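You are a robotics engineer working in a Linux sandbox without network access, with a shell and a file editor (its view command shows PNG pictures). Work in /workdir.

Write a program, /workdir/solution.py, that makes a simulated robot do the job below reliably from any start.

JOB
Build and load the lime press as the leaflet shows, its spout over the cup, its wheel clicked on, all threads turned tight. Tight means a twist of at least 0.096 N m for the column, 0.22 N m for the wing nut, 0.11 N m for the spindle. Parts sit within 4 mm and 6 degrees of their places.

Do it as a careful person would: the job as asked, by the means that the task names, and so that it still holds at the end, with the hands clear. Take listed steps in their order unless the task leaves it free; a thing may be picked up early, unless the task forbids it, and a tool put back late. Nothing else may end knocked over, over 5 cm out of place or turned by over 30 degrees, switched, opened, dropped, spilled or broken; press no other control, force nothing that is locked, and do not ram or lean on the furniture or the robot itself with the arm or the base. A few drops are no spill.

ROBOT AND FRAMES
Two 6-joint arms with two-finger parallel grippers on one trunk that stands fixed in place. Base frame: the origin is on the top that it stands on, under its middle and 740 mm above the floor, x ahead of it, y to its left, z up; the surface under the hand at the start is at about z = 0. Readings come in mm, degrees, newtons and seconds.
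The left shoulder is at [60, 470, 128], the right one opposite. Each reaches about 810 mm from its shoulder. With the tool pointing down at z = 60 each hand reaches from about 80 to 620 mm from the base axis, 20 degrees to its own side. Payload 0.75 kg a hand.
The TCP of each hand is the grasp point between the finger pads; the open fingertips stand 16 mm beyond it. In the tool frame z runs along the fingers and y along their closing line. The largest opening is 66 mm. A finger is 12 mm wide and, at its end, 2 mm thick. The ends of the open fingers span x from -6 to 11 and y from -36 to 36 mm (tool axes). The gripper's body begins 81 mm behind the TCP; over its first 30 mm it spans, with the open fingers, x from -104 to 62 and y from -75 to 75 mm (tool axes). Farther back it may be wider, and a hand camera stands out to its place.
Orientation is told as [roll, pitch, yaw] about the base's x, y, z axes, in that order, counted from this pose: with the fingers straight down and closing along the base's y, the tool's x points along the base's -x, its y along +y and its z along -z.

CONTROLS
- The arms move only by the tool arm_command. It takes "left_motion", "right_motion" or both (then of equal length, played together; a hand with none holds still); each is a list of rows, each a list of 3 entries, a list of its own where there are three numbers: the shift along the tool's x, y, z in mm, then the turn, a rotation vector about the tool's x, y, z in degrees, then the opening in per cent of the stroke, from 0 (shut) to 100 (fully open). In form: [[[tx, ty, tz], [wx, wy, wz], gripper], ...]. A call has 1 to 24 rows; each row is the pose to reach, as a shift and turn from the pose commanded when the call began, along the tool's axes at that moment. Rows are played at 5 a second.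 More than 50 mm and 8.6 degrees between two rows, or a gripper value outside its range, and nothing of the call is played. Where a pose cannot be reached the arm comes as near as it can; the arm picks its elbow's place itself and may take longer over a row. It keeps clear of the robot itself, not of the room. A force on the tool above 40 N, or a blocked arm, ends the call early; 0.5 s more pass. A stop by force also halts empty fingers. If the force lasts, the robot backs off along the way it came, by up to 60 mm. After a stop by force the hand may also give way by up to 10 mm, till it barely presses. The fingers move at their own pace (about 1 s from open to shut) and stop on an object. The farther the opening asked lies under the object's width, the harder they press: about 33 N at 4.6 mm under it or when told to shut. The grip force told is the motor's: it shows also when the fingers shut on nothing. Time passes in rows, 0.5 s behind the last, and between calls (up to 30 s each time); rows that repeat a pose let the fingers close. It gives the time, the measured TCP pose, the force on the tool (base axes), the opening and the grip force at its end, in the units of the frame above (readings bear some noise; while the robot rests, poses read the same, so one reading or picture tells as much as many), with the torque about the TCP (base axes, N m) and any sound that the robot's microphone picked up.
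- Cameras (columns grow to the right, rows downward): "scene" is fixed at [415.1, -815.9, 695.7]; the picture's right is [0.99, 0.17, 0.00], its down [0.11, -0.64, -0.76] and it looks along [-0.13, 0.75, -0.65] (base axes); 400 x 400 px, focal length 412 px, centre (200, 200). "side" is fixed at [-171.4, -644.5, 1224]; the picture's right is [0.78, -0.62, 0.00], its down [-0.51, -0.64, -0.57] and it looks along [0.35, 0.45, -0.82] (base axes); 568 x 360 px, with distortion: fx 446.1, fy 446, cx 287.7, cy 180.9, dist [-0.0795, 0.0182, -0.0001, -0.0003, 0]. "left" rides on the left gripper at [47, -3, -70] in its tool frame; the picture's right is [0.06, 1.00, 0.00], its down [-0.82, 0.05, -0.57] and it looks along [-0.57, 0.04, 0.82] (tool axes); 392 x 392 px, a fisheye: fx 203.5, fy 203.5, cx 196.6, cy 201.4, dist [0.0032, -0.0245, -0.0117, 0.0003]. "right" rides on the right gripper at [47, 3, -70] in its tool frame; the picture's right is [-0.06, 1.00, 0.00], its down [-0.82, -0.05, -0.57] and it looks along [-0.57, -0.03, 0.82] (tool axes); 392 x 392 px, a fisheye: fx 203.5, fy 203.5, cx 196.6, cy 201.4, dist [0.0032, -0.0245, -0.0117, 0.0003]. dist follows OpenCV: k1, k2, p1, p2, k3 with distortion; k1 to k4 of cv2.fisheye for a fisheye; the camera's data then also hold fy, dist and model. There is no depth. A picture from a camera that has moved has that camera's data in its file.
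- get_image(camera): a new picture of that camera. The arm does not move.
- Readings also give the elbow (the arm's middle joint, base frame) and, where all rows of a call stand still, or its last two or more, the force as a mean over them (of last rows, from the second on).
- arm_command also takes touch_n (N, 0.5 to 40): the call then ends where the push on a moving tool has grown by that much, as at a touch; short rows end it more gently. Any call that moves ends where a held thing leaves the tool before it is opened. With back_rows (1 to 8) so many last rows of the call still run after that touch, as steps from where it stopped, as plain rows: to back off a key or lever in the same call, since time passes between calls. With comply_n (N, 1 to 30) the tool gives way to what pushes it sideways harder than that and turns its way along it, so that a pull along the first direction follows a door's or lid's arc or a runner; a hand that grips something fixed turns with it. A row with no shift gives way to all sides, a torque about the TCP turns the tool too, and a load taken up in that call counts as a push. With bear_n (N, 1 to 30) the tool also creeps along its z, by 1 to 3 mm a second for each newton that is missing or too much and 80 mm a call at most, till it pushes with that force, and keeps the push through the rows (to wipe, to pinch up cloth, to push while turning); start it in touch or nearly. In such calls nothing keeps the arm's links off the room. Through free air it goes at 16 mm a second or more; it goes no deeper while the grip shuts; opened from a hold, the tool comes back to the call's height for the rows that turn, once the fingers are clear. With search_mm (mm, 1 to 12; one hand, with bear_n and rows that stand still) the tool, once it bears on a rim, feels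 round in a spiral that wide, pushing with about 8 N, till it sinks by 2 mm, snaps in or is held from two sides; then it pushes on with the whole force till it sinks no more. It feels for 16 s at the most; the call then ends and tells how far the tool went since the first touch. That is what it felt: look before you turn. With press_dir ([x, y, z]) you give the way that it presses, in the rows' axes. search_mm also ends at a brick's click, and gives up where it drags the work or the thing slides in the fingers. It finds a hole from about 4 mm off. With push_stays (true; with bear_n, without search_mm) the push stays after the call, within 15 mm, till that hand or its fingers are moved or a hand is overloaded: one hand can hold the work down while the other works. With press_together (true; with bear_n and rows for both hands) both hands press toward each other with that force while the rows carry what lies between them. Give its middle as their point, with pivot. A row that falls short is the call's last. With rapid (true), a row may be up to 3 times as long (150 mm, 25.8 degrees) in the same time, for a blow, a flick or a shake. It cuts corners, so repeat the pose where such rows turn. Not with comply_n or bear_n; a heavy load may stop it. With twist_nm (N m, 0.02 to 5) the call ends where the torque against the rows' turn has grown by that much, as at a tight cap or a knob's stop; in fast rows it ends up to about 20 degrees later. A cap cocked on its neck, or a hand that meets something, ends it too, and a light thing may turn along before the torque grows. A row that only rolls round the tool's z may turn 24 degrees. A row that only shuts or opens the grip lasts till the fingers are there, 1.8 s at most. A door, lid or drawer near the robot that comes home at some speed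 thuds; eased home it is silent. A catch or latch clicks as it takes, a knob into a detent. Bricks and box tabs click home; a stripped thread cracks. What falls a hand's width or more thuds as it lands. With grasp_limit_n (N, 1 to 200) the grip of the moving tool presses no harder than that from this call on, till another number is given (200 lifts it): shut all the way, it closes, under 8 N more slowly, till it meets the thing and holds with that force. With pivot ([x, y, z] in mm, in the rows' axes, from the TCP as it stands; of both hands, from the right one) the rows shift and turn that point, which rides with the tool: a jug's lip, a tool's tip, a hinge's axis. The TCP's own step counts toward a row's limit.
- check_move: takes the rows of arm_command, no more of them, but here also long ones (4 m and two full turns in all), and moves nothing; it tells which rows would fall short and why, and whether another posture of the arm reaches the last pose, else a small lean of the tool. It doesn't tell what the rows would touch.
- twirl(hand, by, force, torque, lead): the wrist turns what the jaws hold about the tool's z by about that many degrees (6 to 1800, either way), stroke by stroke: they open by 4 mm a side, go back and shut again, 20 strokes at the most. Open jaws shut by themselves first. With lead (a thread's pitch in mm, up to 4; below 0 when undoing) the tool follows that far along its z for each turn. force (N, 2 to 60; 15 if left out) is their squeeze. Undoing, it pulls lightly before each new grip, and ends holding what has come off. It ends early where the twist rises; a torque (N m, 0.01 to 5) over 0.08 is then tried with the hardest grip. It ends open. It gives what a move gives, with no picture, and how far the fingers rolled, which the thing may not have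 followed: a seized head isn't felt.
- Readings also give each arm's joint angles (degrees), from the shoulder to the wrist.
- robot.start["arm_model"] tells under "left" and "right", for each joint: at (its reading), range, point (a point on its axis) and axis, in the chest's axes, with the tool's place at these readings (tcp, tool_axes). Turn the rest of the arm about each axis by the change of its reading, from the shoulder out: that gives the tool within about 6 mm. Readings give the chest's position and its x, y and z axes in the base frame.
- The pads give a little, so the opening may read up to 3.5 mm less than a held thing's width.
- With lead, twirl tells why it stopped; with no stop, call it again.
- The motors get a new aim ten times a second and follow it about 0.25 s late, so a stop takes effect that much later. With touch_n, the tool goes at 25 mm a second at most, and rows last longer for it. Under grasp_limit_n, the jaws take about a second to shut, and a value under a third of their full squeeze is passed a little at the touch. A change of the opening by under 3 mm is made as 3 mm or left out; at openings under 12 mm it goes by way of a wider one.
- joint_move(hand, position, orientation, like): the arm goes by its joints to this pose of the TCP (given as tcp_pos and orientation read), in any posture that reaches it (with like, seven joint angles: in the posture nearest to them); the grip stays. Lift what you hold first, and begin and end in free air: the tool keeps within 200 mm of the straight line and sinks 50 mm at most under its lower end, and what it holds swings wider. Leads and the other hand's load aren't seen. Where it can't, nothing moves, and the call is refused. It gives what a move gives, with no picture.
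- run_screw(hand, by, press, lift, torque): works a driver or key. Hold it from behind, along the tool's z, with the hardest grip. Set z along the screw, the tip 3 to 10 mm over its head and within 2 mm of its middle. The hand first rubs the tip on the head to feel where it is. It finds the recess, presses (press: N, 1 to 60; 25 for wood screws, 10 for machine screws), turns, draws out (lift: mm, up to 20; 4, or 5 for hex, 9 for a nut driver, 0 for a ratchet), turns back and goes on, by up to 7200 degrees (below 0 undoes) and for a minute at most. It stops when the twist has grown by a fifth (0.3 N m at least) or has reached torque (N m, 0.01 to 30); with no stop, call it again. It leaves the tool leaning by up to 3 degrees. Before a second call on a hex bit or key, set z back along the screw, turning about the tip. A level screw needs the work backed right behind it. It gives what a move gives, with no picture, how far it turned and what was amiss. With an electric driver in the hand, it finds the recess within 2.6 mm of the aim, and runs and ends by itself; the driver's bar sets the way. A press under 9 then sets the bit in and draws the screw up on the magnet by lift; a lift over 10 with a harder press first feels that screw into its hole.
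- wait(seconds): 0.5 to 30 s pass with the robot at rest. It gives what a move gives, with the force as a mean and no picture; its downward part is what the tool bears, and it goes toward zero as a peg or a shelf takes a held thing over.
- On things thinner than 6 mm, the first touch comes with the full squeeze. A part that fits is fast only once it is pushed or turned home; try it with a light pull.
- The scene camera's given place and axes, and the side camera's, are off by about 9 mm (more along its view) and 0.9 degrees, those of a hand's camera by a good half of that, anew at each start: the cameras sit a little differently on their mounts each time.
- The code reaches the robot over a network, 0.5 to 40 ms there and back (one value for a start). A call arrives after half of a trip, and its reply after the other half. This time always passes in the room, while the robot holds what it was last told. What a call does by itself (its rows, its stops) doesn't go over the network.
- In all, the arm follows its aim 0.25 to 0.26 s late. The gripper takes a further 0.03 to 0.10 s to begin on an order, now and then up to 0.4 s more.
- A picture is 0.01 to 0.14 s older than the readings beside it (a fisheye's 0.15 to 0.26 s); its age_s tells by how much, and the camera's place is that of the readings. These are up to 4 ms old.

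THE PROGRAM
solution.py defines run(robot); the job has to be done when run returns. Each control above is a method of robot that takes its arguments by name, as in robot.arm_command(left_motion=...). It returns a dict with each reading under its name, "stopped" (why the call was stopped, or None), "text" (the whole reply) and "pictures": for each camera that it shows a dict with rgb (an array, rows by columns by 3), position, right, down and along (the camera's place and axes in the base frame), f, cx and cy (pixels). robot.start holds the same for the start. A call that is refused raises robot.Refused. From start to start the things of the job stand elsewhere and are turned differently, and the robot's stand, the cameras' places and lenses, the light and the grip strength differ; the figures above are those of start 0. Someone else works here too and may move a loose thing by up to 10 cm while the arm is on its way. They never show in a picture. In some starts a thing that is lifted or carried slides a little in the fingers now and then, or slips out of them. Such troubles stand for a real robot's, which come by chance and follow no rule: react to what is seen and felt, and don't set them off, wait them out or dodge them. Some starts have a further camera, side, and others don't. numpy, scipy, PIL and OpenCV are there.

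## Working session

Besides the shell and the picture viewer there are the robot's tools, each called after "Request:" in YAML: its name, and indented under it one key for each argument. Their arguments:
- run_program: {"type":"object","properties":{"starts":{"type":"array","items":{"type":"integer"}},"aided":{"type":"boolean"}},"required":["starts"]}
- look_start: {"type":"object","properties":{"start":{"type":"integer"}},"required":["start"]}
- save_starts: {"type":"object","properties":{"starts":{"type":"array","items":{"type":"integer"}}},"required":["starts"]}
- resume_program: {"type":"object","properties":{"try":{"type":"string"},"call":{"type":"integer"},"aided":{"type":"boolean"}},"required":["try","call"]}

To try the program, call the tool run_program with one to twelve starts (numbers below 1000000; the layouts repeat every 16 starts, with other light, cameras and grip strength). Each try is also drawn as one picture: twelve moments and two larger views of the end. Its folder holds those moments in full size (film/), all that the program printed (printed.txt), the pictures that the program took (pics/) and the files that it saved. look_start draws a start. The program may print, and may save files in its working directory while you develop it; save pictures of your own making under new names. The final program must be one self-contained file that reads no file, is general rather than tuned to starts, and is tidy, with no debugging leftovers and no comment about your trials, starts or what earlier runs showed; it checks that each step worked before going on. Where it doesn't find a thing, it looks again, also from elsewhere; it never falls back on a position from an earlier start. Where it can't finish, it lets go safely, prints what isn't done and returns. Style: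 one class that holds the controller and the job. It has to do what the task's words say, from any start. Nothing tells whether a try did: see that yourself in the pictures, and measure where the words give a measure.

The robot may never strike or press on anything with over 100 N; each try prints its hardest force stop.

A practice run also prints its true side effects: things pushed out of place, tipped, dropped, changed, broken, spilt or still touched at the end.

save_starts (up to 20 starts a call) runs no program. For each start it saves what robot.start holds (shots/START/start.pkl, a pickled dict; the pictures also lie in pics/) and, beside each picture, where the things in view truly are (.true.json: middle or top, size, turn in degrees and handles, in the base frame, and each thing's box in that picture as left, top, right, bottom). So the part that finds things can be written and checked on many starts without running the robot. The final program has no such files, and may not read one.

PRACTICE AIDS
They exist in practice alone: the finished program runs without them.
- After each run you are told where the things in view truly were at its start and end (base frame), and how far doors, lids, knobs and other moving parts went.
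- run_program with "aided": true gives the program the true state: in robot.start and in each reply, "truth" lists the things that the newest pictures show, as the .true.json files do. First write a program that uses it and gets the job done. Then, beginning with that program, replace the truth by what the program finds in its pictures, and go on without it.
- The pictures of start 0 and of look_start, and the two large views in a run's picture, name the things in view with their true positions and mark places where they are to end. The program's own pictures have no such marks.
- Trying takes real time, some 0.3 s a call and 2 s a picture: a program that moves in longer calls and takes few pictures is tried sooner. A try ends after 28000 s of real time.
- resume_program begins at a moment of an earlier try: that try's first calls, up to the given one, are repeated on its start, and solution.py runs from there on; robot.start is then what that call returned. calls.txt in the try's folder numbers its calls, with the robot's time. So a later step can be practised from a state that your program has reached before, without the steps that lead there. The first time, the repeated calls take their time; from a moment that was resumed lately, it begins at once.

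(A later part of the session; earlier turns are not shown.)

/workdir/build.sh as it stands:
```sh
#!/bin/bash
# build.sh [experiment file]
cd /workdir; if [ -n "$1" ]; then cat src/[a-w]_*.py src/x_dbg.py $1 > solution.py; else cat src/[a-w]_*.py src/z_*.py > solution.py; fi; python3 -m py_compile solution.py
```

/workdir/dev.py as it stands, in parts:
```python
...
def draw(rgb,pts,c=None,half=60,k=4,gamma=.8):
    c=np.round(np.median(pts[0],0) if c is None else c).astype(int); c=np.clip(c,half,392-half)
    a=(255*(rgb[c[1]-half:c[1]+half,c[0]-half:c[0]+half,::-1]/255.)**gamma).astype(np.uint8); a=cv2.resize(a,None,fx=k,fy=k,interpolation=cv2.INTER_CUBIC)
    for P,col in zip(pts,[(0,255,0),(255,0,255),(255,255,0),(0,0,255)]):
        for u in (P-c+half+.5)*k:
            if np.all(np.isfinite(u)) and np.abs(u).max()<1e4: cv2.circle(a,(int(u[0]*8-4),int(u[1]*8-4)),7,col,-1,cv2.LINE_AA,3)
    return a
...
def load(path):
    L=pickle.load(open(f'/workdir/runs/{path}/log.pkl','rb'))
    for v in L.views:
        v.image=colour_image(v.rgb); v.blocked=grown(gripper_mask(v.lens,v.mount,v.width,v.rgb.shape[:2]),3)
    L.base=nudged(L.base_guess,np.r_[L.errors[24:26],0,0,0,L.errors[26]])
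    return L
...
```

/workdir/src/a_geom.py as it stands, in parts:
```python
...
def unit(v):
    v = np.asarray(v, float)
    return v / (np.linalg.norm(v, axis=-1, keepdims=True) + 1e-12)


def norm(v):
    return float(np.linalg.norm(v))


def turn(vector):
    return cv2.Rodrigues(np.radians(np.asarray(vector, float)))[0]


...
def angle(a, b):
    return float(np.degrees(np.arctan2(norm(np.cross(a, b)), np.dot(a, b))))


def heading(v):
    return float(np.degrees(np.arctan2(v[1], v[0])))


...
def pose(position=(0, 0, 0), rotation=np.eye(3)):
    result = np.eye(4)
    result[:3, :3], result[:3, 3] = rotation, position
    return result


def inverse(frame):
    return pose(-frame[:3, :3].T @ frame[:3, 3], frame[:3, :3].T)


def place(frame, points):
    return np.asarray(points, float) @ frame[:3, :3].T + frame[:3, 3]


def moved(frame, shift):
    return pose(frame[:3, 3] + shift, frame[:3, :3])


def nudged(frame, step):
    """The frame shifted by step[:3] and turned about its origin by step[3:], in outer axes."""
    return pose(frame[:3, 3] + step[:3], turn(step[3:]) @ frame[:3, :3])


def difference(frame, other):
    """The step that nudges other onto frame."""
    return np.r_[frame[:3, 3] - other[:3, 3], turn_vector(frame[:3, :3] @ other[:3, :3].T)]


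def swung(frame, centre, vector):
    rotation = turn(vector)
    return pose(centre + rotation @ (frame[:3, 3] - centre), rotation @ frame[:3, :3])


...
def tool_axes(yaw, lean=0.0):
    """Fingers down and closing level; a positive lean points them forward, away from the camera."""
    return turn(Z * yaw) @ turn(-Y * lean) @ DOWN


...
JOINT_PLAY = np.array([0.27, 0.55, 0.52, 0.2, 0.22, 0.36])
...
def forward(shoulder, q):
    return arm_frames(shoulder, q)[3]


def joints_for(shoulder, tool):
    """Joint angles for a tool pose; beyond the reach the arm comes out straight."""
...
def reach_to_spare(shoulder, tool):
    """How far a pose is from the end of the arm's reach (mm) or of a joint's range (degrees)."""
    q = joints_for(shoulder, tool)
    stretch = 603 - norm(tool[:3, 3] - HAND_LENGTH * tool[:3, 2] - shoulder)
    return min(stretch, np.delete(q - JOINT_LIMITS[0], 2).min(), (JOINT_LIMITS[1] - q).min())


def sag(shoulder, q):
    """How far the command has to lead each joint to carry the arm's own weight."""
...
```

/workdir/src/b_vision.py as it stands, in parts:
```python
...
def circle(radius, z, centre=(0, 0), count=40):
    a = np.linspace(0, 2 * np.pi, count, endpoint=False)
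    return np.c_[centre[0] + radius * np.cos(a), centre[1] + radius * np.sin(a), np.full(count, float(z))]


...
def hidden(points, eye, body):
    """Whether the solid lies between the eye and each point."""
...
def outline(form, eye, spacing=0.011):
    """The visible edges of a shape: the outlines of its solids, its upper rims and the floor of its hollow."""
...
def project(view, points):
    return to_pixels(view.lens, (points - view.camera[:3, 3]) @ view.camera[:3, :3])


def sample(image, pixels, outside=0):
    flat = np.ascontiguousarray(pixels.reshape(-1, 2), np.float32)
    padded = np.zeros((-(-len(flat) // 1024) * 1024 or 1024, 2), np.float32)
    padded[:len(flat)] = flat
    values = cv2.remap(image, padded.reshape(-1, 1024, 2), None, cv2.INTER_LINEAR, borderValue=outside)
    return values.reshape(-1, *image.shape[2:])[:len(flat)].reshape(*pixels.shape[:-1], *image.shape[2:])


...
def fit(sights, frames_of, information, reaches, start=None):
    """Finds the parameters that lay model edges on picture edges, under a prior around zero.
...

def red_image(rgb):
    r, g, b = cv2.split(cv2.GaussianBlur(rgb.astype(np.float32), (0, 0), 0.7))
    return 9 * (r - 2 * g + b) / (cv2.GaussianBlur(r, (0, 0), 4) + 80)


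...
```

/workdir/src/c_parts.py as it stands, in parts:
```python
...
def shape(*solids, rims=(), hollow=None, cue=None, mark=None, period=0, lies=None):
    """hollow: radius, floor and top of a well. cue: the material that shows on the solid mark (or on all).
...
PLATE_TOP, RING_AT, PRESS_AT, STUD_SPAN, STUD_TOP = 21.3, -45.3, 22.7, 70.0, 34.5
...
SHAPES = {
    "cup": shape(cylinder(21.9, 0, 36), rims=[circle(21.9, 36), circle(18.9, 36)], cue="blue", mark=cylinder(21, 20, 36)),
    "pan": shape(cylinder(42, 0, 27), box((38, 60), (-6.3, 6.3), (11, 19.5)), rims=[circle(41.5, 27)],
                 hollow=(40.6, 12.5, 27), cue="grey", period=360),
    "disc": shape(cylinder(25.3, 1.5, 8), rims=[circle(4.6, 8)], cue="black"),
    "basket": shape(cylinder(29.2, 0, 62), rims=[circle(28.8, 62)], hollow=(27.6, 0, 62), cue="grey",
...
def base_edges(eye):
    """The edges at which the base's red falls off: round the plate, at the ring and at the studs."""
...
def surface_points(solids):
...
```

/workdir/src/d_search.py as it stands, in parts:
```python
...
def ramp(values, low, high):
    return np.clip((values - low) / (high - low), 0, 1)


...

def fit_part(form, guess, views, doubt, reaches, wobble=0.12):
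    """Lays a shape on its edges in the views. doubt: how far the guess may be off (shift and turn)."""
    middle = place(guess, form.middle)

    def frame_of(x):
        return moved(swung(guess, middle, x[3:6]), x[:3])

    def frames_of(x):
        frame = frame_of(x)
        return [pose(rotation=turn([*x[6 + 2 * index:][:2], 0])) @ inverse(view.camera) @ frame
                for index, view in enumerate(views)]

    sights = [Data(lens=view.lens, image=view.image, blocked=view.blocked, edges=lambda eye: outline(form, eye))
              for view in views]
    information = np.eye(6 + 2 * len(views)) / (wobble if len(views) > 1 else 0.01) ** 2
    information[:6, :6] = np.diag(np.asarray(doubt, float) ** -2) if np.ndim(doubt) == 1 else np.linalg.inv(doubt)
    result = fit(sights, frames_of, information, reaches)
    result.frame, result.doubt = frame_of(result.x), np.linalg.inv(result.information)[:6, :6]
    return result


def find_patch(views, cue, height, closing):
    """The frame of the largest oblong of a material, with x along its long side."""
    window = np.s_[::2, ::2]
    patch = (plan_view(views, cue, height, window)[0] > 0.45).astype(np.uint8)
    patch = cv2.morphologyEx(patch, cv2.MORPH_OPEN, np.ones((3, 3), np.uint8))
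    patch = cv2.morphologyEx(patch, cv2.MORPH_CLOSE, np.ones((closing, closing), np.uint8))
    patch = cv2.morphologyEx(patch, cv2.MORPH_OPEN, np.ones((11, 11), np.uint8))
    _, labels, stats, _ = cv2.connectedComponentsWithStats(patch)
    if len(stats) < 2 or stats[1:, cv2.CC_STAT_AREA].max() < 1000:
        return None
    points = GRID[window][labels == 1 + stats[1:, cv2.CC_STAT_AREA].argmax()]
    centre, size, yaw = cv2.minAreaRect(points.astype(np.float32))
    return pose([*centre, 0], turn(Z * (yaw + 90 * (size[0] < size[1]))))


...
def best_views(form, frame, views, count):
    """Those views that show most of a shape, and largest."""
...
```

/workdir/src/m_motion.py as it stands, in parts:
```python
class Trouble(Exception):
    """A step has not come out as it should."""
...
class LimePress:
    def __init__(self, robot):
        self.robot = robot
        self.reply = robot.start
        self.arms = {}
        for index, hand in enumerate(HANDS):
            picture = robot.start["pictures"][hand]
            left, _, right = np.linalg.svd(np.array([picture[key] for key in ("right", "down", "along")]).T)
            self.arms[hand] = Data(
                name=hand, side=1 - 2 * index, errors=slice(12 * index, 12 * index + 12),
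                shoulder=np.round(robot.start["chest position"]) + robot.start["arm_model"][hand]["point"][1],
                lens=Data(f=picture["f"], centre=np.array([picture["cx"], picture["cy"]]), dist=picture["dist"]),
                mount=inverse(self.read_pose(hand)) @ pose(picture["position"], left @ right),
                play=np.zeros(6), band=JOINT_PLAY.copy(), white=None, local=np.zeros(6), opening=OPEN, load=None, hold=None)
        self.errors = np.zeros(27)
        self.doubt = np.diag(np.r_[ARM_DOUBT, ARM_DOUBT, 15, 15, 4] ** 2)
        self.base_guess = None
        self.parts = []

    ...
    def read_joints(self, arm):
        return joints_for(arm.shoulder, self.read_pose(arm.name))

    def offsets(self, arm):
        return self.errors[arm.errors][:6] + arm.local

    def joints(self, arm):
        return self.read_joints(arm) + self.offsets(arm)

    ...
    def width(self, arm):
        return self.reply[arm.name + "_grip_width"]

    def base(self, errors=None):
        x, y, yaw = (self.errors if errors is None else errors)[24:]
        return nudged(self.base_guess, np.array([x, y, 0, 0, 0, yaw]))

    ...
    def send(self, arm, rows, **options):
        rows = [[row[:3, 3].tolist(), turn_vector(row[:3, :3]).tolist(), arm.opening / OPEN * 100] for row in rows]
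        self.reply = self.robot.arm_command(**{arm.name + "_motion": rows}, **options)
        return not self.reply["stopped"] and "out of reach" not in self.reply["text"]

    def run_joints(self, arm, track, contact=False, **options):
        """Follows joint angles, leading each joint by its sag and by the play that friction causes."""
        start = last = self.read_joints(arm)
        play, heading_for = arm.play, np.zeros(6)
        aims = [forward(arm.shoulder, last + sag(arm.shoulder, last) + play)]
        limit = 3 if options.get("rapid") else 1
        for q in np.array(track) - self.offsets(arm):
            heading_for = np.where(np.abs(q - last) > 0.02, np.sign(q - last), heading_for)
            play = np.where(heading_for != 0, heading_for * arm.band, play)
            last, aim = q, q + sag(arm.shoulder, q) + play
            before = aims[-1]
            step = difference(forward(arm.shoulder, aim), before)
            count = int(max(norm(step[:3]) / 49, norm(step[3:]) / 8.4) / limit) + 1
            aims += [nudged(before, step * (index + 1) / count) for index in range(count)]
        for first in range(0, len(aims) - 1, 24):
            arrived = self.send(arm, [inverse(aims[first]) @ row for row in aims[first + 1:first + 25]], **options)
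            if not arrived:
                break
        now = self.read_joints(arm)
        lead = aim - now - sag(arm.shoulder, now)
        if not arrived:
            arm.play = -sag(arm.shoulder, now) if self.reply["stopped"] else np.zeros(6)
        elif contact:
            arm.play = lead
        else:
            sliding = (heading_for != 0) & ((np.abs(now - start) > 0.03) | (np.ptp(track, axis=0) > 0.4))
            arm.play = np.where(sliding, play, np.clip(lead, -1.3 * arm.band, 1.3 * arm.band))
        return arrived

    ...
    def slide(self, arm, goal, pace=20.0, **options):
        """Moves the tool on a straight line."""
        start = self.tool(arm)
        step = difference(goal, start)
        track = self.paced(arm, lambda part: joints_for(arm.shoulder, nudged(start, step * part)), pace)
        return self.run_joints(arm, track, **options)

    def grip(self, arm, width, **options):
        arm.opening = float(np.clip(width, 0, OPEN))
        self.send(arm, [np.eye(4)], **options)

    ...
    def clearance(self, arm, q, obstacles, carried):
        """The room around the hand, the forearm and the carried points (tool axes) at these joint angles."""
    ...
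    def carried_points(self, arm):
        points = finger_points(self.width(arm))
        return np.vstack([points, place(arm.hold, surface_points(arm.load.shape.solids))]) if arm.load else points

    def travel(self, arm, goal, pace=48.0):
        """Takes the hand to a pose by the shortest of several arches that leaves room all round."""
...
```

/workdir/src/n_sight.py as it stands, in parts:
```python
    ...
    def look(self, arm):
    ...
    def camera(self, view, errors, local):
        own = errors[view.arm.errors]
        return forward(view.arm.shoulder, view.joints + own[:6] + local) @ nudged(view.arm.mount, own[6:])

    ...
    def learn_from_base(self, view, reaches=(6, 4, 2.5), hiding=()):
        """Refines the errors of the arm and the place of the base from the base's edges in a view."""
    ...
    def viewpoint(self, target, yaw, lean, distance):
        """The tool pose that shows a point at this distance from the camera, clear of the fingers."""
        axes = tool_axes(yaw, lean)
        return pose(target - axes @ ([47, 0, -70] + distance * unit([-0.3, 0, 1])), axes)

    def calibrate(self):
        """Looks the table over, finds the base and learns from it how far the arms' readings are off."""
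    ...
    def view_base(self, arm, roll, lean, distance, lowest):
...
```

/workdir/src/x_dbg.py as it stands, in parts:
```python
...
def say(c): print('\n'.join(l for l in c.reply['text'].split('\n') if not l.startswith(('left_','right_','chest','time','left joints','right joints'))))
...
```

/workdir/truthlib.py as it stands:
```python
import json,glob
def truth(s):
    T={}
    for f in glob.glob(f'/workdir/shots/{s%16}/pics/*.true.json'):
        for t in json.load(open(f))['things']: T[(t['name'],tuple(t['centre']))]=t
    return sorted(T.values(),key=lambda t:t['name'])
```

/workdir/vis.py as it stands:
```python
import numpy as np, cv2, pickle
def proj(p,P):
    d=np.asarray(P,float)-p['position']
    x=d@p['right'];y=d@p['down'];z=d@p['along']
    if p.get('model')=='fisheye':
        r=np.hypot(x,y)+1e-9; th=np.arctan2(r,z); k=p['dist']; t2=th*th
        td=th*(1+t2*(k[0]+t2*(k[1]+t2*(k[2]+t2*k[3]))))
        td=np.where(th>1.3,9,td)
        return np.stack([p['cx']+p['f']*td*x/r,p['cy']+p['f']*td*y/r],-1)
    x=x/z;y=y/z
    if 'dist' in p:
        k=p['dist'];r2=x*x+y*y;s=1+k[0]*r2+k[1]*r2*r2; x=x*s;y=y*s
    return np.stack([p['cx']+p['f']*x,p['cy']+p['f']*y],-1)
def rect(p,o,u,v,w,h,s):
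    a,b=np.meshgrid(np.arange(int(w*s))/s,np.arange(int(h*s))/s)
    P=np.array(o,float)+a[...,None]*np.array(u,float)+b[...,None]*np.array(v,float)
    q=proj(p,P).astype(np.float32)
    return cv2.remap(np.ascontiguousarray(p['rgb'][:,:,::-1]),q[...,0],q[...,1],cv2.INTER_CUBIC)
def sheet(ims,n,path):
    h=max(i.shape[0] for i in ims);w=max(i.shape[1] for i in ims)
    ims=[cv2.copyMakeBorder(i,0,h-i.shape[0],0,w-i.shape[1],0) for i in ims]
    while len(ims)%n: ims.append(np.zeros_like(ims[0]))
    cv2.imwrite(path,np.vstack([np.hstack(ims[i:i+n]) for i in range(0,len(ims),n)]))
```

```bash
cd /workdir
python3 - <<'E'
import re
s=open('src/m_motion.py').read()
a=s.index("        start = last = self.read_joints(arm)"); b=s.index("            last, aim = q,")
s=s[:a]+'''        last, play = self.read_joints(arm), arm.play
        aims = [forward(arm.shoulder, last + sag(arm.shoulder, last) + play)]
        limit = 3 if options.get("rapid") else 1
        for q in np.array(track) - self.offsets(arm):
            play = play + (np.sign(q - last) * JOINT_PLAY - play) * ramp(np.abs(q - last), 0.015, 0.045)
'''+s[b:]
a=s.index("        elif contact:"); b=s.index("        return arrived")
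s=s[:a]+'''        else:
            arm.play = lead if contact else np.clip(lead, -1.15 * JOINT_PLAY, 1.15 * JOINT_PLAY)
'''+s[b:]
s=s.replace("band=JOINT_PLAY.copy(), ","")
open('src/m_motion.py','w').write(s)

s=open('src/d_search.py').read()
a=s.index("def fit_part("); b=s.index("def find_patch(")
s=s[:a]+'''def clear_sight(points, eye, obstacles):
    """Whether each point can be seen from the eye past these (frame, solids)."""
    clear = np.ones(len(points), bool)
    for frame, solids in obstacles:
        local, start = (points - frame[:3, 3]) @ frame[:3, :3], (eye - frame[:3, 3]) @ frame[:3, :3]
        low, high = np.minimum(local.min(0, initial=1e4), start), np.maximum(local.max(0, initial=-1e4), start)
        for body in solids:
            if (body.high > low).all() and (body.low < high).all():
                clear &= ~hidden(local + 2 * unit(start - local), start, body)
    return clear


def fit_part(form, guess, views, doubt, reaches, wobble=0.12, hiding=()):
    """Lays a shape on its edges in the views. doubt: how far the guess may be off (shift and turn)."""
    middle = place(guess, form.middle)
    hiding = [(inverse(guess) @ frame, solids) for frame, solids in hiding]

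    def frame_of(x):
        return moved(swung(guess, middle, x[3:6]), x[:3])

    def frames_of(x):
        frame = frame_of(x)
        return [pose(rotation=turn([*x[6 + 2 * index:][:2], 0])) @ inverse(view.camera) @ frame
                for index, view in enumerate(views)]

    def edges(eye):
        found = outline(form, eye)
        clear = clear_sight(found[:, 0], eye, hiding)
        return found[clear] if clear.any() else found

    sights = [Data(lens=view.lens, image=view.image, blocked=view.blocked, edges=edges) for view in views]
    information = np.eye(6 + 2 * len(views)) / (wobble if len(views) > 1 else 0.01) ** 2
    information[:6, :6] = np.diag(np.asarray(doubt, float) ** -2) if np.ndim(doubt) == 1 else np.linalg.inv(doubt)
    result = fit(sights, frames_of, information, reaches)
    result.frame, result.doubt = frame_of(result.x), np.linalg.inv(result.information)[:6, :6]
    return result


'''+s[b:]
open('src/d_search.py','w').write(s)
E
cat > src/p_hand.py <<'E'

    # ------------------------------------------------------------ taking and carrying

    def room_at(self, arm, goal, obstacles, carried):
        """The room round the hand at a pose, or less than none where the arm cannot take that pose."""
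        if reach_to_spare(arm.shoulder, goal) < 2:
            return -1.0
        return self.clearance(arm, joints_for(arm.shoulder, goal), obstacles, carried)

    def look_at(self, arm, part, earlier=()):
        """Takes a close view of a part, from a direction unlike those of the earlier views."""
        target = place(part.frame, part.shape.middle)
        marks = place(part.frame, surface_points(part.shape.solids)[::3])
        azimuth, now = heading(target - arm.shoulder), self.joints(arm)
        obstacles, others, fingers = self.obstacles(), self.obstacles([part]), self.carried_points(arm)
        options = []
        for roll, lean, distance in itertools.product(range(-90, 91, 15), (-15, 0, 15, 30, 45), (0, 35, 80, 150)):
            goal = self.viewpoint(target, azimuth + roll, lean, 135 + part.shape.height / 2 + distance)
            eye = place(goal, arm.mount[:3, 3])
            alike = sum(max(0.0, 50 - angle(eye - target, view.camera[:3, 3] - target)) for view in earlier)
            effort = 0.1 * np.abs(joints_for(arm.shoulder, goal) - now).max()
            options.append((0.3 * distance + 0.3 * abs(lean - 15) + 0.05 * abs(roll) + alike + effort, eye, goal))
        ranked = []
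        for cost, eye, goal in sorted(options, key=lambda option: option[0]):
            if len(ranked) > 2 and cost > ranked[2][0]:
                break
            if self.room_at(arm, goal, obstacles, fingers) > 18:
                ranked.append((cost + 100 * (1 - clear_sight(marks, eye, others).mean()), goal))
                ranked.sort(key=lambda option: option[0])
        for _, goal in ranked[:3]:
            if self.travel(arm, goal):
                return self.look(arm)
        raise Trouble(f"the {arm.name} hand gets no view of the {part.kind}")

    def hand_views_fit(self, arm, view):
        """Measures how the load lies in the fingers."""
        tool = self.tool(arm)
        axes = np.kron(np.eye(2), tool[:3, :3])
        doubt = axes @ np.diag([3, 0.7, 3, 1, 4, 1.0]) ** 2 @ axes.T
        return fit_part(arm.load.shape, tool @ arm.hold, [view], doubt, (6, 4, 2.5, 2))
E
cat > ex.py <<'E'
KIND={'red crossbar':'crossbar','washer':'washer','column':'column','wing nut':'nut','spindle':'spindle','blue juice cup':'cup','juice pan':'pan','black drain disc':'disc','steel basket':'basket','lime slice':'lime','wooden plunger':'plunger'}
def tr(name): return [(t['centre'],t['yaw'],t['tilt']) for t in TRUTH[name]]
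def experiment(c):
    np.set_printoptions(precision=2)
    views=c.calibrate(); left,right=c.arms.values(); arm=right
    for n,ts in TRUTH.items():
        if n in KIND:
            for t in ts:
                f=SHAPES[KIND[n]]; c.parts.append(Data(kind=KIND[n],shape=f,frame=pose(np.array(t['centre'])-f.middle,turn(Z*t['yaw']))))
    for roll,lean,d in ((0,25,170),(50,5,170),(-50,5,170)): c.view_base(arm,roll,lean,d,100)
    print('t',c.reply['time'],c.errors, c.base()[:3,3])
    part=max([p for p in c.parts if p.kind=='column'],key=lambda p:-p.frame[1,3])
    vs=[]
    for i in range(2): vs.append(c.look_at(arm,part,vs))
    r=fit_part(part.shape,part.frame,vs,(5,5,2,.7,.7,1),(8,5,3,2),hiding=c.obstacles([part])); print('col',part.frame[:3,3],r.frame[:3,3],r.frame[:3,2],r.support); part.frame=r.frame
    P=place(part.frame,Z*125); G=pose(P,tool_axes(heading(P-arm.shoulder),0))
    c.travel(arm,moved(G,Z*60)); c.look(arm); c.grip(arm,40); c.slide(arm,G); print('at',difference(c.tool(arm),G)); T=c.tool(arm); c.grip(arm,0); print('w',c.width(arm),c.reply['right_grip_force'],difference(c.tool(arm),T))
    arm.load=part; arm.hold=inverse(c.tool(arm))@part.frame
    c.slide(arm,moved(G,Z*40)); say(c); v=c.look(arm); r=c.hand_views_fit(arm,v); print('hold',arm.hold[:3,3],(inverse(c.tool(arm))@r.frame)[:3,3],(inverse(c.tool(arm))@r.frame)[:3,2],r.support,c.reply['right_ft_force'])
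    arm.hold[1,3]=0
    def goal(h):
        S=place(c.base(),[PRESS_AT,-STUD_SPAN,STUD_TOP+h]); F=pose(S,turn(Z*(heading(S-arm.shoulder)-heading(P-arm.shoulder)))); return F@inverse(arm.hold)
    c.travel(arm,goal(12)); v=c.look(arm); print(c.learn_from_base(v,hiding=[(c.tool(arm)@arm.hold,part.shape.solids)]),v.local); arm.local=v.local
    r=c.hand_views_fit(arm,v); print('hold',(inverse(c.tool(arm))@r.frame)[:3,3],(inverse(c.tool(arm))@r.frame)[:3,2],r.support,(c.tool(arm)@arm.hold)[:3,3]+Z*83.5,tr('column'))
    for h in (6,3,1,-2,-5,-8):
        c.slide(arm,goal(h),4,contact=h<2); print(h,difference(c.tool(arm),goal(0)),c.reply['right_ft_force']); say(c)
    c.look(arm); print(c.robot.n,tr('column'),tr('red press base'))
    c.send(arm,[np.eye(4)]*3,bear_n=8,search_mm=4); say(c); print(difference(c.tool(arm),goal(0)),c.reply['right_ft_force'])
    c.look(arm); print(c.robot.n,tr('column'),tr('red press base'))
    for i in range(4):
        c.reply=c.robot.twirl(hand='right',by=360,force=15,torque=0.13,lead=1.25); say(c); print(c.reply['time'],difference(c.tool(arm),goal(0)),c.reply['right_ft_force'],c.width(arm))
        arm.opening=c.width(arm); c.look(arm); print(c.robot.n,tr('column'),tr('red press base'))
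E
./build.sh ex.py
```

```text
(no output)
```

Request:
run_program:
  starts: [0]
  aided: true

```text
start 0: the program ran to its end; ended at 112 s after 94 calls; force stops 0; side effects: none; picture: runs/013_start0/film.png
truly, at the start (base frame, mm): red press base middle [306.0, -30.0, 30.0], turned -90.0 degrees; blue juice cup middle [201.0, 385.0, 18.0], turned -132.0 degrees; juice pan middle [424.0, 347.0, 21.0], turned -123.0 degrees; black drain disc middle [278.0, 328.0, 14.0], turned -166.0 degrees; steel basket middle [445.0, 132.0, 41.0], turned 180.0 degrees; lime slice middle [122.0, 271.0, 6.0], turned -13.0 degrees; lime slice middle [226.0, 148.0, 16.0], turned 130.0 degrees; wooden plunger middle [313.0, 165.0, 38.0], turned -90.0 degrees; red crossbar middle [349.0, -286.0, 31.0], turned -89.0 degrees; washer middle [282.0, -199.0, 22.0], turned -89.0 degrees; washer middle [222.0, -200.0, 22.0], turned -89.0 degrees; column middle [418.0, -201.0, 94.0], turned -89.0 degrees; wing nut middle [387.0, -327.0, 18.0], turned 55.0 degrees; column middle [418.0, -260.0, 94.0], turned -89.0 degrees; wing nut middle [192.0, -387.0, 18.0], turned -53.0 degrees; spindle middle [544.0, -387.0, 12.0], turned -58.0 degrees
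truly, at the end (base frame, mm): red press base middle [306.0, -30.0, 30.0], turned -90.0 degrees; blue juice cup middle [201.0, 385.0, 18.0], turned -132.0 degrees; juice pan middle [424.0, 347.0, 21.0], turned -123.0 degrees; black drain disc middle [278.0, 328.0, 14.0], turned -166.0 degrees; steel basket middle [445.0, 132.0, 41.0], turned 180.0 degrees; lime slice middle [122.0, 271.0, 6.0], turned -13.0 degrees; lime slice middle [226.0, 148.0, 16.0], turned 130.0 degrees; wooden plunger middle [313.0, 165.0, 38.0], turned -90.0 degrees; red crossbar middle [349.0, -286.0, 31.0], turned -89.0 degrees; washer middle [282.0, -199.0, 22.0], turned -89.0 degrees; washer middle [222.0, -200.0, 22.0], turned -89.0 degrees; column middle [417.0, -201.0, 94.0], turned -89.0 degrees; wing nut middle [387.0, -327.0, 18.0], turned 55.0 degrees; column middle [179.0, -111.0, 10.0], turned -125.0 degrees; wing nut middle [192.0, -387.0, 18.0], turned -53.0 degrees; spindle middle [544.0, -387.0, 12.0], turned -58.0 degrees
 -0.13   0.21   1.32  -0.46   2.65   5.54   2.96 -12.42  -0.42   0.33  -0.17  -0.53  -0.19  -0.17   3.01  -2.23   2.51  -5.53   0.52   2.57  -0.26  -0.3    0.4   -1.11  15.95  -1.54] [311.08 -25.5    0.  ]
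col [ 418.  -260.    10.5] [ 419.34 -254.94    9.9 ] [-0.   -0.01  1.  ] 0.2650308310985565
at [ 1.35  1.18  0.48  0.24 -0.34 -0.19]
w 17.3 32.9 [-0.28 -0.1  -0.88  0.08  0.04  0.09]

hold [  1.44   0.61 124.58] [ -2.52  -0.16 119.92] [ 0.07  0.   -1.  ] 0.22048722207546234 [0.2, 0.1, -3.3]
True [ 0.02  0.02  0.01  0.02 -0.01  0.  ]
hold [ -1.85  -1.76 120.87] [ 0.05  0.01 -1.  ] 0.24406437575817108 [333.49 -93.63 130.37] [([417.0, -200.0, 94.0], -89.0, 0), ([322.0, -94.0, 131.0], 26.0, 1)]
6 [ 2.63  0.22  5.07  0.02 -0.27 -0.04] [1.9, 3.5, 0.2]

3 [ 0.51  1.43  3.3   0.13 -0.09 -0.06] [2.0, 2.8, -0.8]

1 [-0.09  0.55 -0.23 -0.03  0.02 -0.09] [2.5, 3.3, 0.1]

-2 [-0.08  0.55 -1.3   0.13 -0.09 -0.11] [2.5, 3.2, 1.6]

-5 [ 0.96  1.94 -1.49  0.68 -0.36 -0.11] [1.1, 2.8, 10.3]

-8 [ 1.48  2.14 -1.72  1.09 -0.65 -0.12] [0.7, 2.4, 11.4]

79 [([417.0, -200.0, 94.0], -89.0, 0), ([324.0, -94.0, 118.0], 20.0, 0)] [([306.0, -30.0, 30.0], -90.0, 0)]
the right tool went since the first touch: [-6.4, -3.3, -6.5]
stopped in row 3 (right hand): the held thing left the tool; the commanded pose is now the measured one
[-4.15 -1.53 -8.47 -0.05 -0.32 -0.1 ] [0.8, 0.9, 0.2]
82 [([417.0, -201.0, 94.0], -89.0, 0), ([179.0, -111.0, 10.0], -125.0, 90)] [([306.0, -30.0, 30.0], -90.0, 0)]
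fingers rolled: 0.0
strokes: 0
stopped: the jaws are shut, and hold nothing
101.5 [-4.15 -1.43 -8.37 -0.05 -0.32 -0.1 ] [-0.1, -0.4, -0.7] 0.0
85 [([417.0, -201.0, 94.0], -89.0, 0), ([179.0, -111.0, 10.0], -125.0, 90)] [([306.0, -30.0, 30.0], -90.0, 0)]
fingers rolled: 0.0
strokes: 0
stopped: the jaws are shut, and hold nothing
104.5 [-4.15 -1.43 -8.27 -0.05 -0.32 -0.1 ] [0.0, 0.7, -1.1] 0.0
88 [([417.0, -201.0, 94.0], -89.0, 0), ([179.0, -111.0, 10.0], -125.0, 90)] [([306.0, -30.0, 30.0], -90.0, 0)]
fingers rolled: 0.0
strokes: 0
stopped: the jaws are shut, and hold nothing
107.5 [-4.25 -1.43 -8.17 -0.05 -0.32 -0.1 ] [-0.7, 0.4, 0.1] 0.0
91 [([417.0, -201.0, 94.0], -89.0, 0), ([179.0, -111.0, 10.0], -125.0, 90)] [([306.0, -30.0, 30.0], -90.0, 0)]
fingers rolled: 0.0
strokes: 0
stopped: the jaws are shut, and hold nothing
110.6 [-4.25 -1.33 -8.07 -0.05 -0.32 -0.1 ] [0.6, -0.4, -1.5] 0.0
94 [([417.0, -201.0, 94.0], -89.0, 0), ([179.0, -111.0, 10.0], -125.0, 90)] [([306.0, -30.0, 30.0], -90.0, 0)]
```

```bash
cd /workdir; cat > t11.py <<'E'
from dev import *
L=load('013_start0'); print(L.base, heading(L.base[:3,0]))
for i,v in enumerate(L.views): print(i,v.n,v.t,v.load,v.width,end=' | ')
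out=[]
for v in L.views[17:23]:
    pts=[project(v,place(L.base,base_edges(place(inverse(L.base),v.camera[:3,3]))[:,0]))]
    own=L.errors[v.arm.errors]; T=forward(v.arm.shoulder,v.joints+own[:6]+v.local)
    F=T@v.hold if v.load else pose([419.3,-254.9,9.9])
    pts.append(project(v,place(F,outline(SHAPES['column'],place(inverse(F),v.camera[:3,3]))[:,0])))
    out.append(draw(v.rgb,pts,c=np.array([196,150]),half=130,k=2)[::-1,::-1])
cv2.imwrite('v/a.png',np.vstack([np.hstack(out[:3]),np.hstack(out[3:6])]))
E
python3 t11.py
```

```text
[[  1.    -0.01   0.   311.07]
 [  0.01   1.     0.   -25.5 ]
 [  0.     0.     1.     0.  ]
 [  0.     0.     0.     1.  ]] 0.4317868443165733
0 3 2.8 None 65.9 | 1 6 5.7 None 65.9 | 2 9 8.5 None 65.9 | 3 12 11.3 None 65.9 | 4 15 14.1 None 65.9 | 5 18 16.9 None 65.9 | 6 21 19.6 None 65.9 | 7 24 22.4 None 65.9 | 8 27 25.9 None 65.9 | 9 30 28.7 None 65.9 | 10 33 31.7 None 65.9 | 11 37 37.6 None 65.9 | 12 40 40.4 None 65.9 | 13 43 43.4 None 65.9 | 14 47 50.2 None 65.9 | 15 50 53.0 None 65.9 | 16 53 56.5 None 65.9 | 17 56 59.9 None 65.9 | 18 59 63.6 None 65.9 | 19 62 67.2 None 65.9 | 20 68 73.5 column 16.9 | 21 71 78.0 column 16.9 | 22 79 86.2 column 16.3 | 23 82 99.4 column 0.0 | 24 85 102.5 column 0.0 | 25 88 105.5 column 0.0 | 26 91 108.5 column 0.0 | 27 94 111.6 column 0.0 | 
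```

View /workdir/v/a.png

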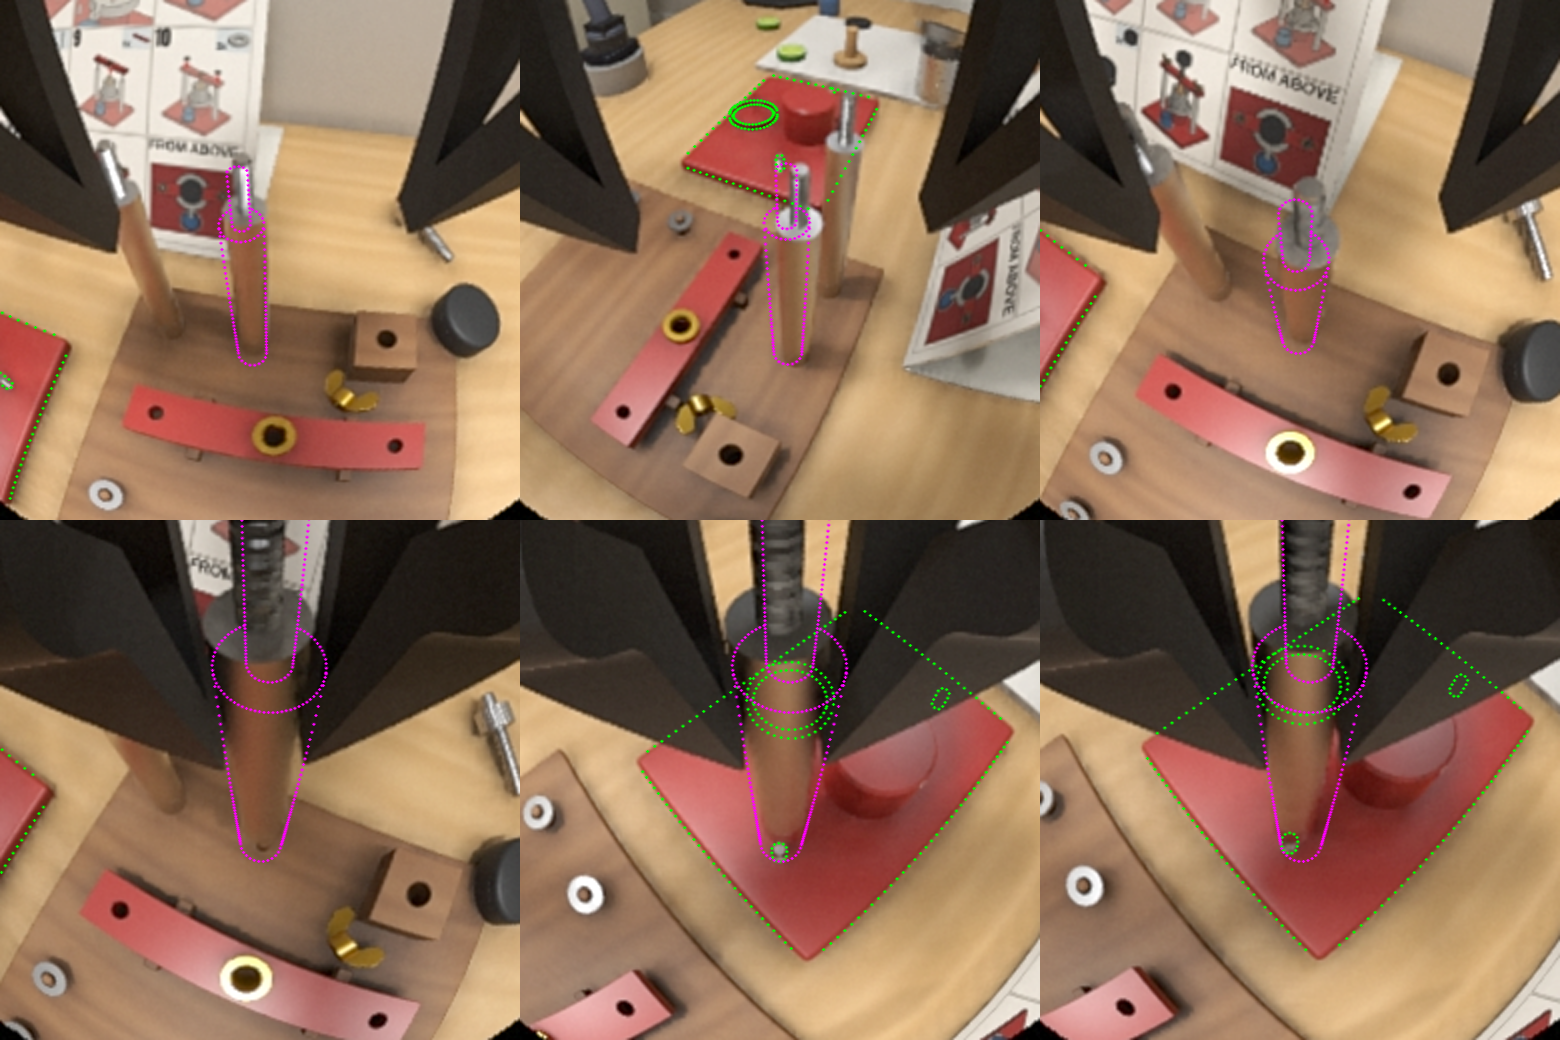

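```bash
cd /workdir; cat > t11.py <<'E'
from dev import *
L=load('013_start0')
out=[]
for v in L.views[20:23]:
    own=L.errors[v.arm.errors]; T=forward(v.arm.shoulder,v.joints+own[:6]+v.local)
    F=T@v.hold; c=project(v,F[:3,3]); print(T[:3,3],T[:3,2],F[:3,3],[(t['centre'],t['tilt'],t['foot_top_z'],t['size']) for t in v.truth['things'] if t['name']=='column'] if isinstance(v.truth,dict) else [(t['centre'],t['tilt'],t['foot_top_z'],t['size']) for t in v.truth if t['name']=='column'])
    out.append(draw(v.rgb,[project(v,place(F,circle(9.6,0,count=16)))],c=c+[0,25],half=45,k=5)[::-1,::-1])
cv2.imwrite('v/a.png',np.hstack(out))
v=L.views[21]; print(v.mount, v.arm.mount)
E
python3 t11.py
```

```text
[ 420.1  -256.03  174.85] [ 0.01 -0.   -1.  ] [ 419.52 -256.92   50.26] [([417.0, -200.0, 94.0], 0, [10.0, 177.0], [19.0, 19.0, 167.0]), ([418.0, -259.0, 134.0], 1, [50.0, 218.0], [19.0, 19.0, 167.0])]
[332.09 -93.42 171.45] [ 0.    0.01 -1.  ] [333.49 -93.63  46.87] [([417.0, -200.0, 94.0], 0, [10.0, 177.0], [19.0, 19.0, 167.0]), ([322.0, -94.0, 131.0], 1, [48.0, 215.0], [19.0, 19.0, 167.0])]
[334.5  -93.5  157.32] [ 0.02  0.02 -1.  ] [338.03 -91.48  32.8 ] [([417.0, -200.0, 94.0], 0, [10.0, 177.0], [19.0, 19.0, 167.0]), ([324.0, -94.0, 118.0], 0, [34.0, 201.0], [19.0, 19.0, 167.0])]
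[[ -0.07  -0.81  -0.58  42.51]
 [  1.    -0.06  -0.04   3.47]
 [ -0.    -0.58   0.81 -67.61]
 [  0.     0.     0.     1.  ]] [[ -0.06  -0.82  -0.57  48.04]
 [  1.    -0.05  -0.04   2.97]
 [  0.    -0.58   0.82 -70.17]
 [  0.     0.     0.     1.  ]]
```

View /workdir/v/a.png

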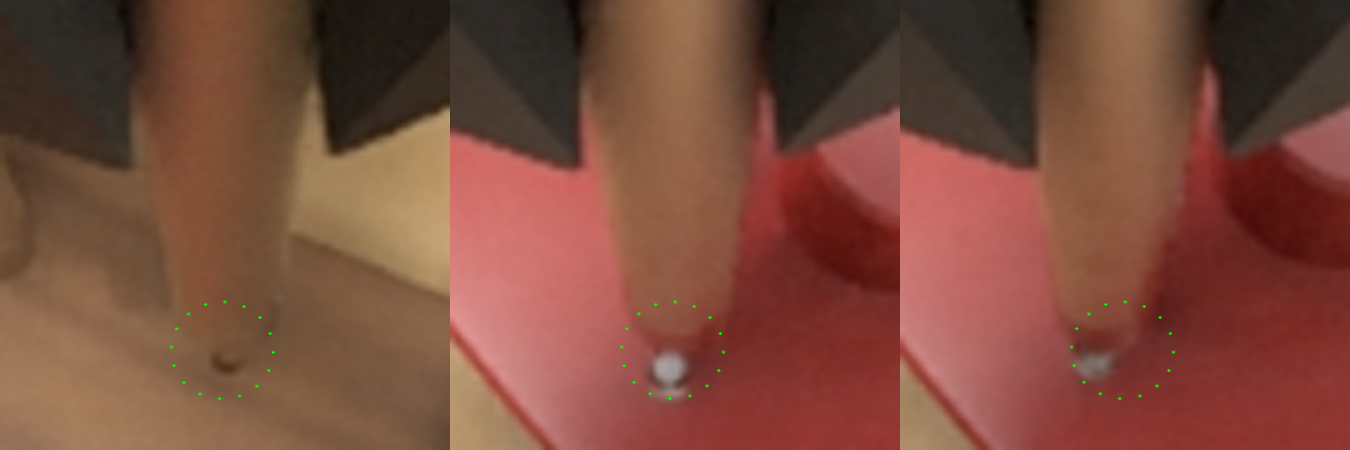

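```bash
cd /workdir; cat > t12.py <<'E'
from dev import *
L=load(sys.argv[1])
T=truth(int(sys.argv[1].split('start')[1]))
for i,v in enumerate(L.views):
    own=L.errors[v.arm.errors]; v.camera=forward(v.arm.shoulder,v.joints+own[:6])@nudged(v.arm.mount,own[6:])
    s=''
    for t in T:
        k={'washer':'washer','red crossbar':'crossbar','lime slice':'lime','black drain disc':'disc'}.get(t['name'])
        if not k or t['tilt']: continue
        f=SHAPES[k]; g=pose(np.array(t['centre'])-f.middle+[4,4,0],turn(Z*t['yaw']))
        if not best_views(f,g,[v],1): continue
        r=fit_part(f,g,[v],(6,6,.1,.1,.1,2),(10,6,4,2))
        if r.support>.55: s+=f" {k[:4]}{(place(r.frame,f.middle)-t['centre'])[:2].round(1)}"
    print(i,v.arm.name,v.joints.round(0),s)
E
python3 t12.py 013_start0
```

```text
0 left [-48.  11.  74.   0.  88.  -0.]  lime[3.4 4.3]
1 left [-46. -14. 101.   0.  92.   0.]  disc[2.1 4.9] lime[2.6 3.2] lime[4.  3.5]
2 left [-14. -13. 101.   0.  92.   0.]  disc[1.1 4.8] lime[2.2 4.3]
3 left [-20.  13.  70.  -0.  92.  -0.] 
4 right [48. 11. 74.  0. 88. -0.]  lime[2.4 6.6] lime[2.9 7.6] cros[7.8 3.3] wash[7.1 4. ]
5 right [ 46. -13. 101.   0.  92.   0.]  wash[8.  4.4] wash[7.3 4.2]
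6 right [ 14. -13. 101.  -0.  92.   0.]  cros[7.2 5. ] wash[6.4 6.4] wash[6. 6.]
7 right [20. 13. 70.  0. 92. -0.]  cros[5.3 4.9]
8 right [60.  2. 89.  0. 77. -0.]  disc[1.  7.7] wash[7.5 3.9]
9 right [ 51.  21.  63.   6.  94. -66.]  disc[2.7 6.7] lime[3.1 6.5] lime[3.3 7.5] wash[6.7 3.3] wash[6.2 3.1]
10 right [ 61. -17. 114.  -3.  55.  -2.]  disc[1.2 6.1] lime[3.8 7.9]
11 left [-63.  13.  74.   0.  81.  -0.]  lime[3.6 4.8] cros[8.8 0.1]
12 left [-54.  32.  44. -10.  99.  61.]  lime[2.4 4.7]
13 left [-63.  -9. 105.  -1.  54.  -3.]  lime[4.4 4. ] cros[7.9 1. ] wash[4.8 9.7]
14 right [ 61.  11. 105.  -3.  42.  -3.] 
15 right [ 59.  29.  71.   2.  80. -56.]  disc[3.1 9. ] lime[2.1 7.6] lime[2.8 8.2]
16 right [64. 29. 71. -7. 80. 51.]  lime[3.8 7.5]
17 right [ 35.  -8. 102.  -8.  75.  18.]  cros[7.9 4.4] wash[6.9 5. ]
18 right [  17.   13.   75.   12.   98. -106.]  lime[3.  5.6] lime[4.7 5. ]
19 right [31. 12. 82. -3. 89. -2.]  cros[6.9 3.7] wash[6.4 4.5] wash[5.4 4.2]
20 right [31. 12. 85. -3. 85. -3.]  cros[6.8 4.3] wash[6.3 5.1]
21 right [ 55.  21.  72.  -3.  89. -91.]  cros[ 6.9 -0.3] wash[6.4 3.1] wash[6.  2.9]
22 right [ 54.  21.  76.  -3.  85. -91.]  cros[ 6.7 -0.6] wash[6.4 3. ] wash[5.9 3. ]
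23 right [ 55.  20.  77.  -3.  84. -91.]  wash[6.8 3.1] wash[6.2 3. ]
24 right [ 55.  20.  77.  -3.  84. -91.]  wash[6.7 3. ] wash[6.1 2.9]
25 right [ 55.  20.  77.  -3.  84. -91.]  wash[6.7 3. ] wash[6.1 2.9]
26 right [ 55.  20.  77.  -3.  84. -91.]  wash[6.6 3.1] wash[6.  2.9]
27 right [ 55.  20.  77.  -3.  84. -91.]  wash[6.6 3. ] wash[6.  2.9]
```

```bash
cd /workdir
python3 - <<'E'
s=open('src/b_vision.py').read()
s=s.replace('''def red_image(rgb):''','''def edge_field(image):
    """Strength and direction of the edges in an image, the direction as a doubled angle."""
    across, down = (cv2.Sobel(image, -1, *order, scale=0.125) for order in ((1, 0), (0, 1)))
    field = np.dstack([(across ** 2 - down ** 2).sum(2), (2 * across * down).sum(2)])
    strength = np.linalg.norm(field, axis=2, keepdims=True) + 1e-6
    return cv2.GaussianBlur(field / strength * np.clip(np.sqrt(strength) - 0.15, 0, 0.8), (0, 0), 0.8)


def red_image(rgb):''')
open('src/b_vision.py','w').write(s)
s=open('src/d_search.py').read()
s=s.replace('''def find_patch(''','''def best_shifts(form, guess, views, span, hiding=()):
    """The frames near a guess at which a shape's outline meets most edges; span is the range in x, y and z."""
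    axes = [np.arange(-(half // 1.5), half // 1.5 + 1) * 1.5 for half in span]
    shifts = np.array(list(itertools.product(*axes)))
    score = np.zeros(len(shifts))
    for view in views:
        eye = view.camera[:3, 3]
        edges = place(guess, outline(form, place(inverse(guess), eye), spacing=0.016))
        edges = edges[clear_sight(edges[:, 0], eye, hiding)]
        along = unit(project(view, edges[:, 1]) - project(view, edges[:, 0]))
        direction = np.c_[along[:, 1] ** 2 - along[:, 0] ** 2, -2 * along[:, 0] * along[:, 1]]
        field = edge_field(view.image) * (view.blocked == 0)[..., None]
        score += (sample(field, project(view, edges[:, 0] + shifts[:, None])) * direction).sum((1, 2))
    found = []
    for _ in range(3):
        best = shifts[score.argmax()]
        found.append(moved(guess, best))
        score[np.linalg.norm(shifts - best, axis=1) < 3.5] = -np.inf
    return found


def refit(form, guess, views, span, tilt, hiding=()):
    """The best fit of a shape near a guess; tilt is how far that may be turned out of level."""
    doubt = (2, 2, min(2.0, span[2] + 0.5), tilt, tilt, 6)
    fits = [fit_part(form, frame, views, doubt, (4, 2.5, 2) if tilt < 2 else (6, 4, 2.5, 2), hiding=hiding)
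            for frame in best_shifts(form, guess, views, span, hiding)]
    return max(fits, key=lambda result: result.support)


def find_patch(''')
open('src/d_search.py','w').write(s)
E
cat > t11.py <<'E'
from dev import *
L=load('013_start0')
f=SHAPES['column']; rng=np.random.default_rng(0)
for vs in (L.views[17:19],L.views[17:20],L.views[19:20]):
  for i in range(3):
    t=time.time(); r=refit(f,pose([423+rng.uniform(-8,8),-255+rng.uniform(-8,8),10+rng.uniform(-1,1)]),vs,(12,12,1.5),.4); print(place(r.frame,Z*138),r.frame[:3,2],round(r.support,2),round(time.time()-t,2))
  if len(vs)==3: R=r
out=[]
for v in L.views[17:20]:
    F=R.frame; out.append(draw(v.rgb,[project(v,place(F,outline(f,place(inverse(F),v.camera[:3,3]))[:,0]))],half=60,k=4)[::-1,::-1])
cv2.imwrite('v/a.png',np.hstack(out))
E
python3 t11.py
```

```text
[ 425.17 -255.03  150.29] [-0. -0.  1.] 0.64 0.05
[ 425.18 -255.16  150.5 ] [-0. -0.  1.] 0.66 0.05
[ 425.17 -255.09  150.41] [-0. -0.  1.] 0.65 0.05
[ 425.44 -255.37  150.38] [-0. -0.  1.] 0.59 0.08
[ 425.43 -255.35  150.32] [-0. -0.  1.] 0.6 0.08
[ 425.4  -255.41  150.5 ] [-0. -0.  1.] 0.6 0.08
[ 426.42 -255.07  148.01] [-0. -0.  1.] 0.52 0.03
[ 426.6  -254.99  147.45] [0. 0. 1.] 0.51 0.03
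[ 426.58 -255.    147.62] [-0.  0.  1.] 0.51 0.03
```

View /workdir/v/a.png

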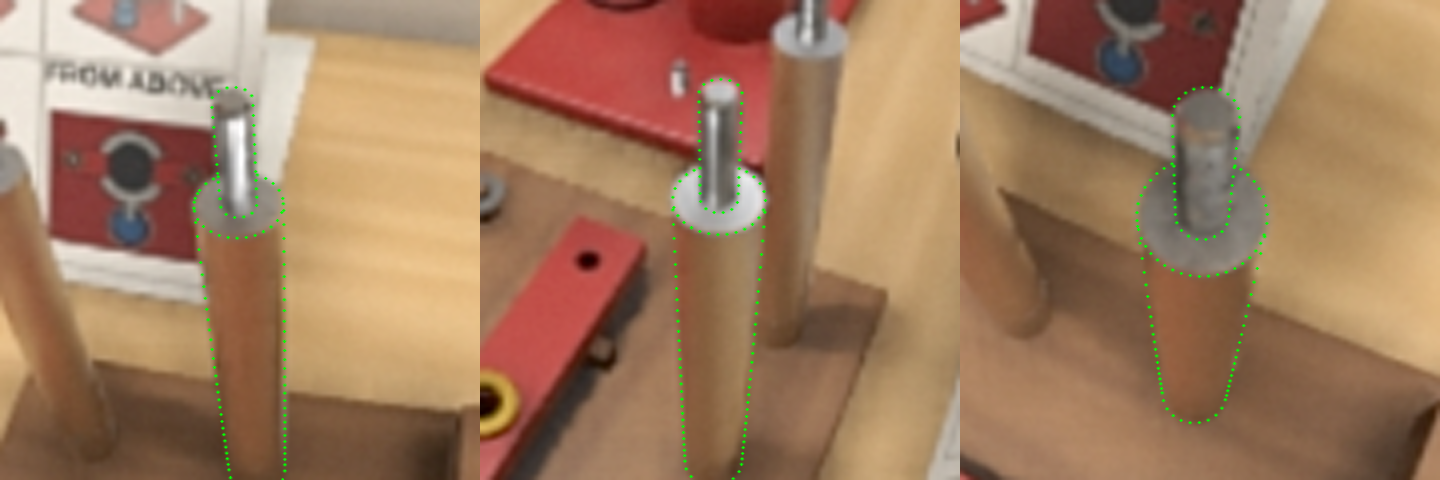

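```bash
cd /workdir; python3 - <<'E'
s=open('ex.py').read()
s=s.replace("r=fit_part(part.shape,part.frame,vs,(5,5,2,.7,.7,1),(8,5,3,2),hiding=c.obstacles([part]))","part.frame[:3,:3]=np.eye(3); r=refit(part.shape,part.frame,vs,(12,12,1.5),.4,hiding=c.obstacles([part]))")
s=s.replace("c.travel(arm,moved(G,Z*60)); c.look(arm); c.grip(arm,40); c.slide(arm,G);","c.travel(arm,moved(G,Z*60)); c.look(arm); c.grip(arm,40); c.slide(arm,moved(G,Z*8)); c.slide(arm,G,5);")
s=s.replace("for i in range(4):","for i in range(3):")
open('ex.py','w').write(s)
E
./build.sh ex.py
```

```text
(no output)
```

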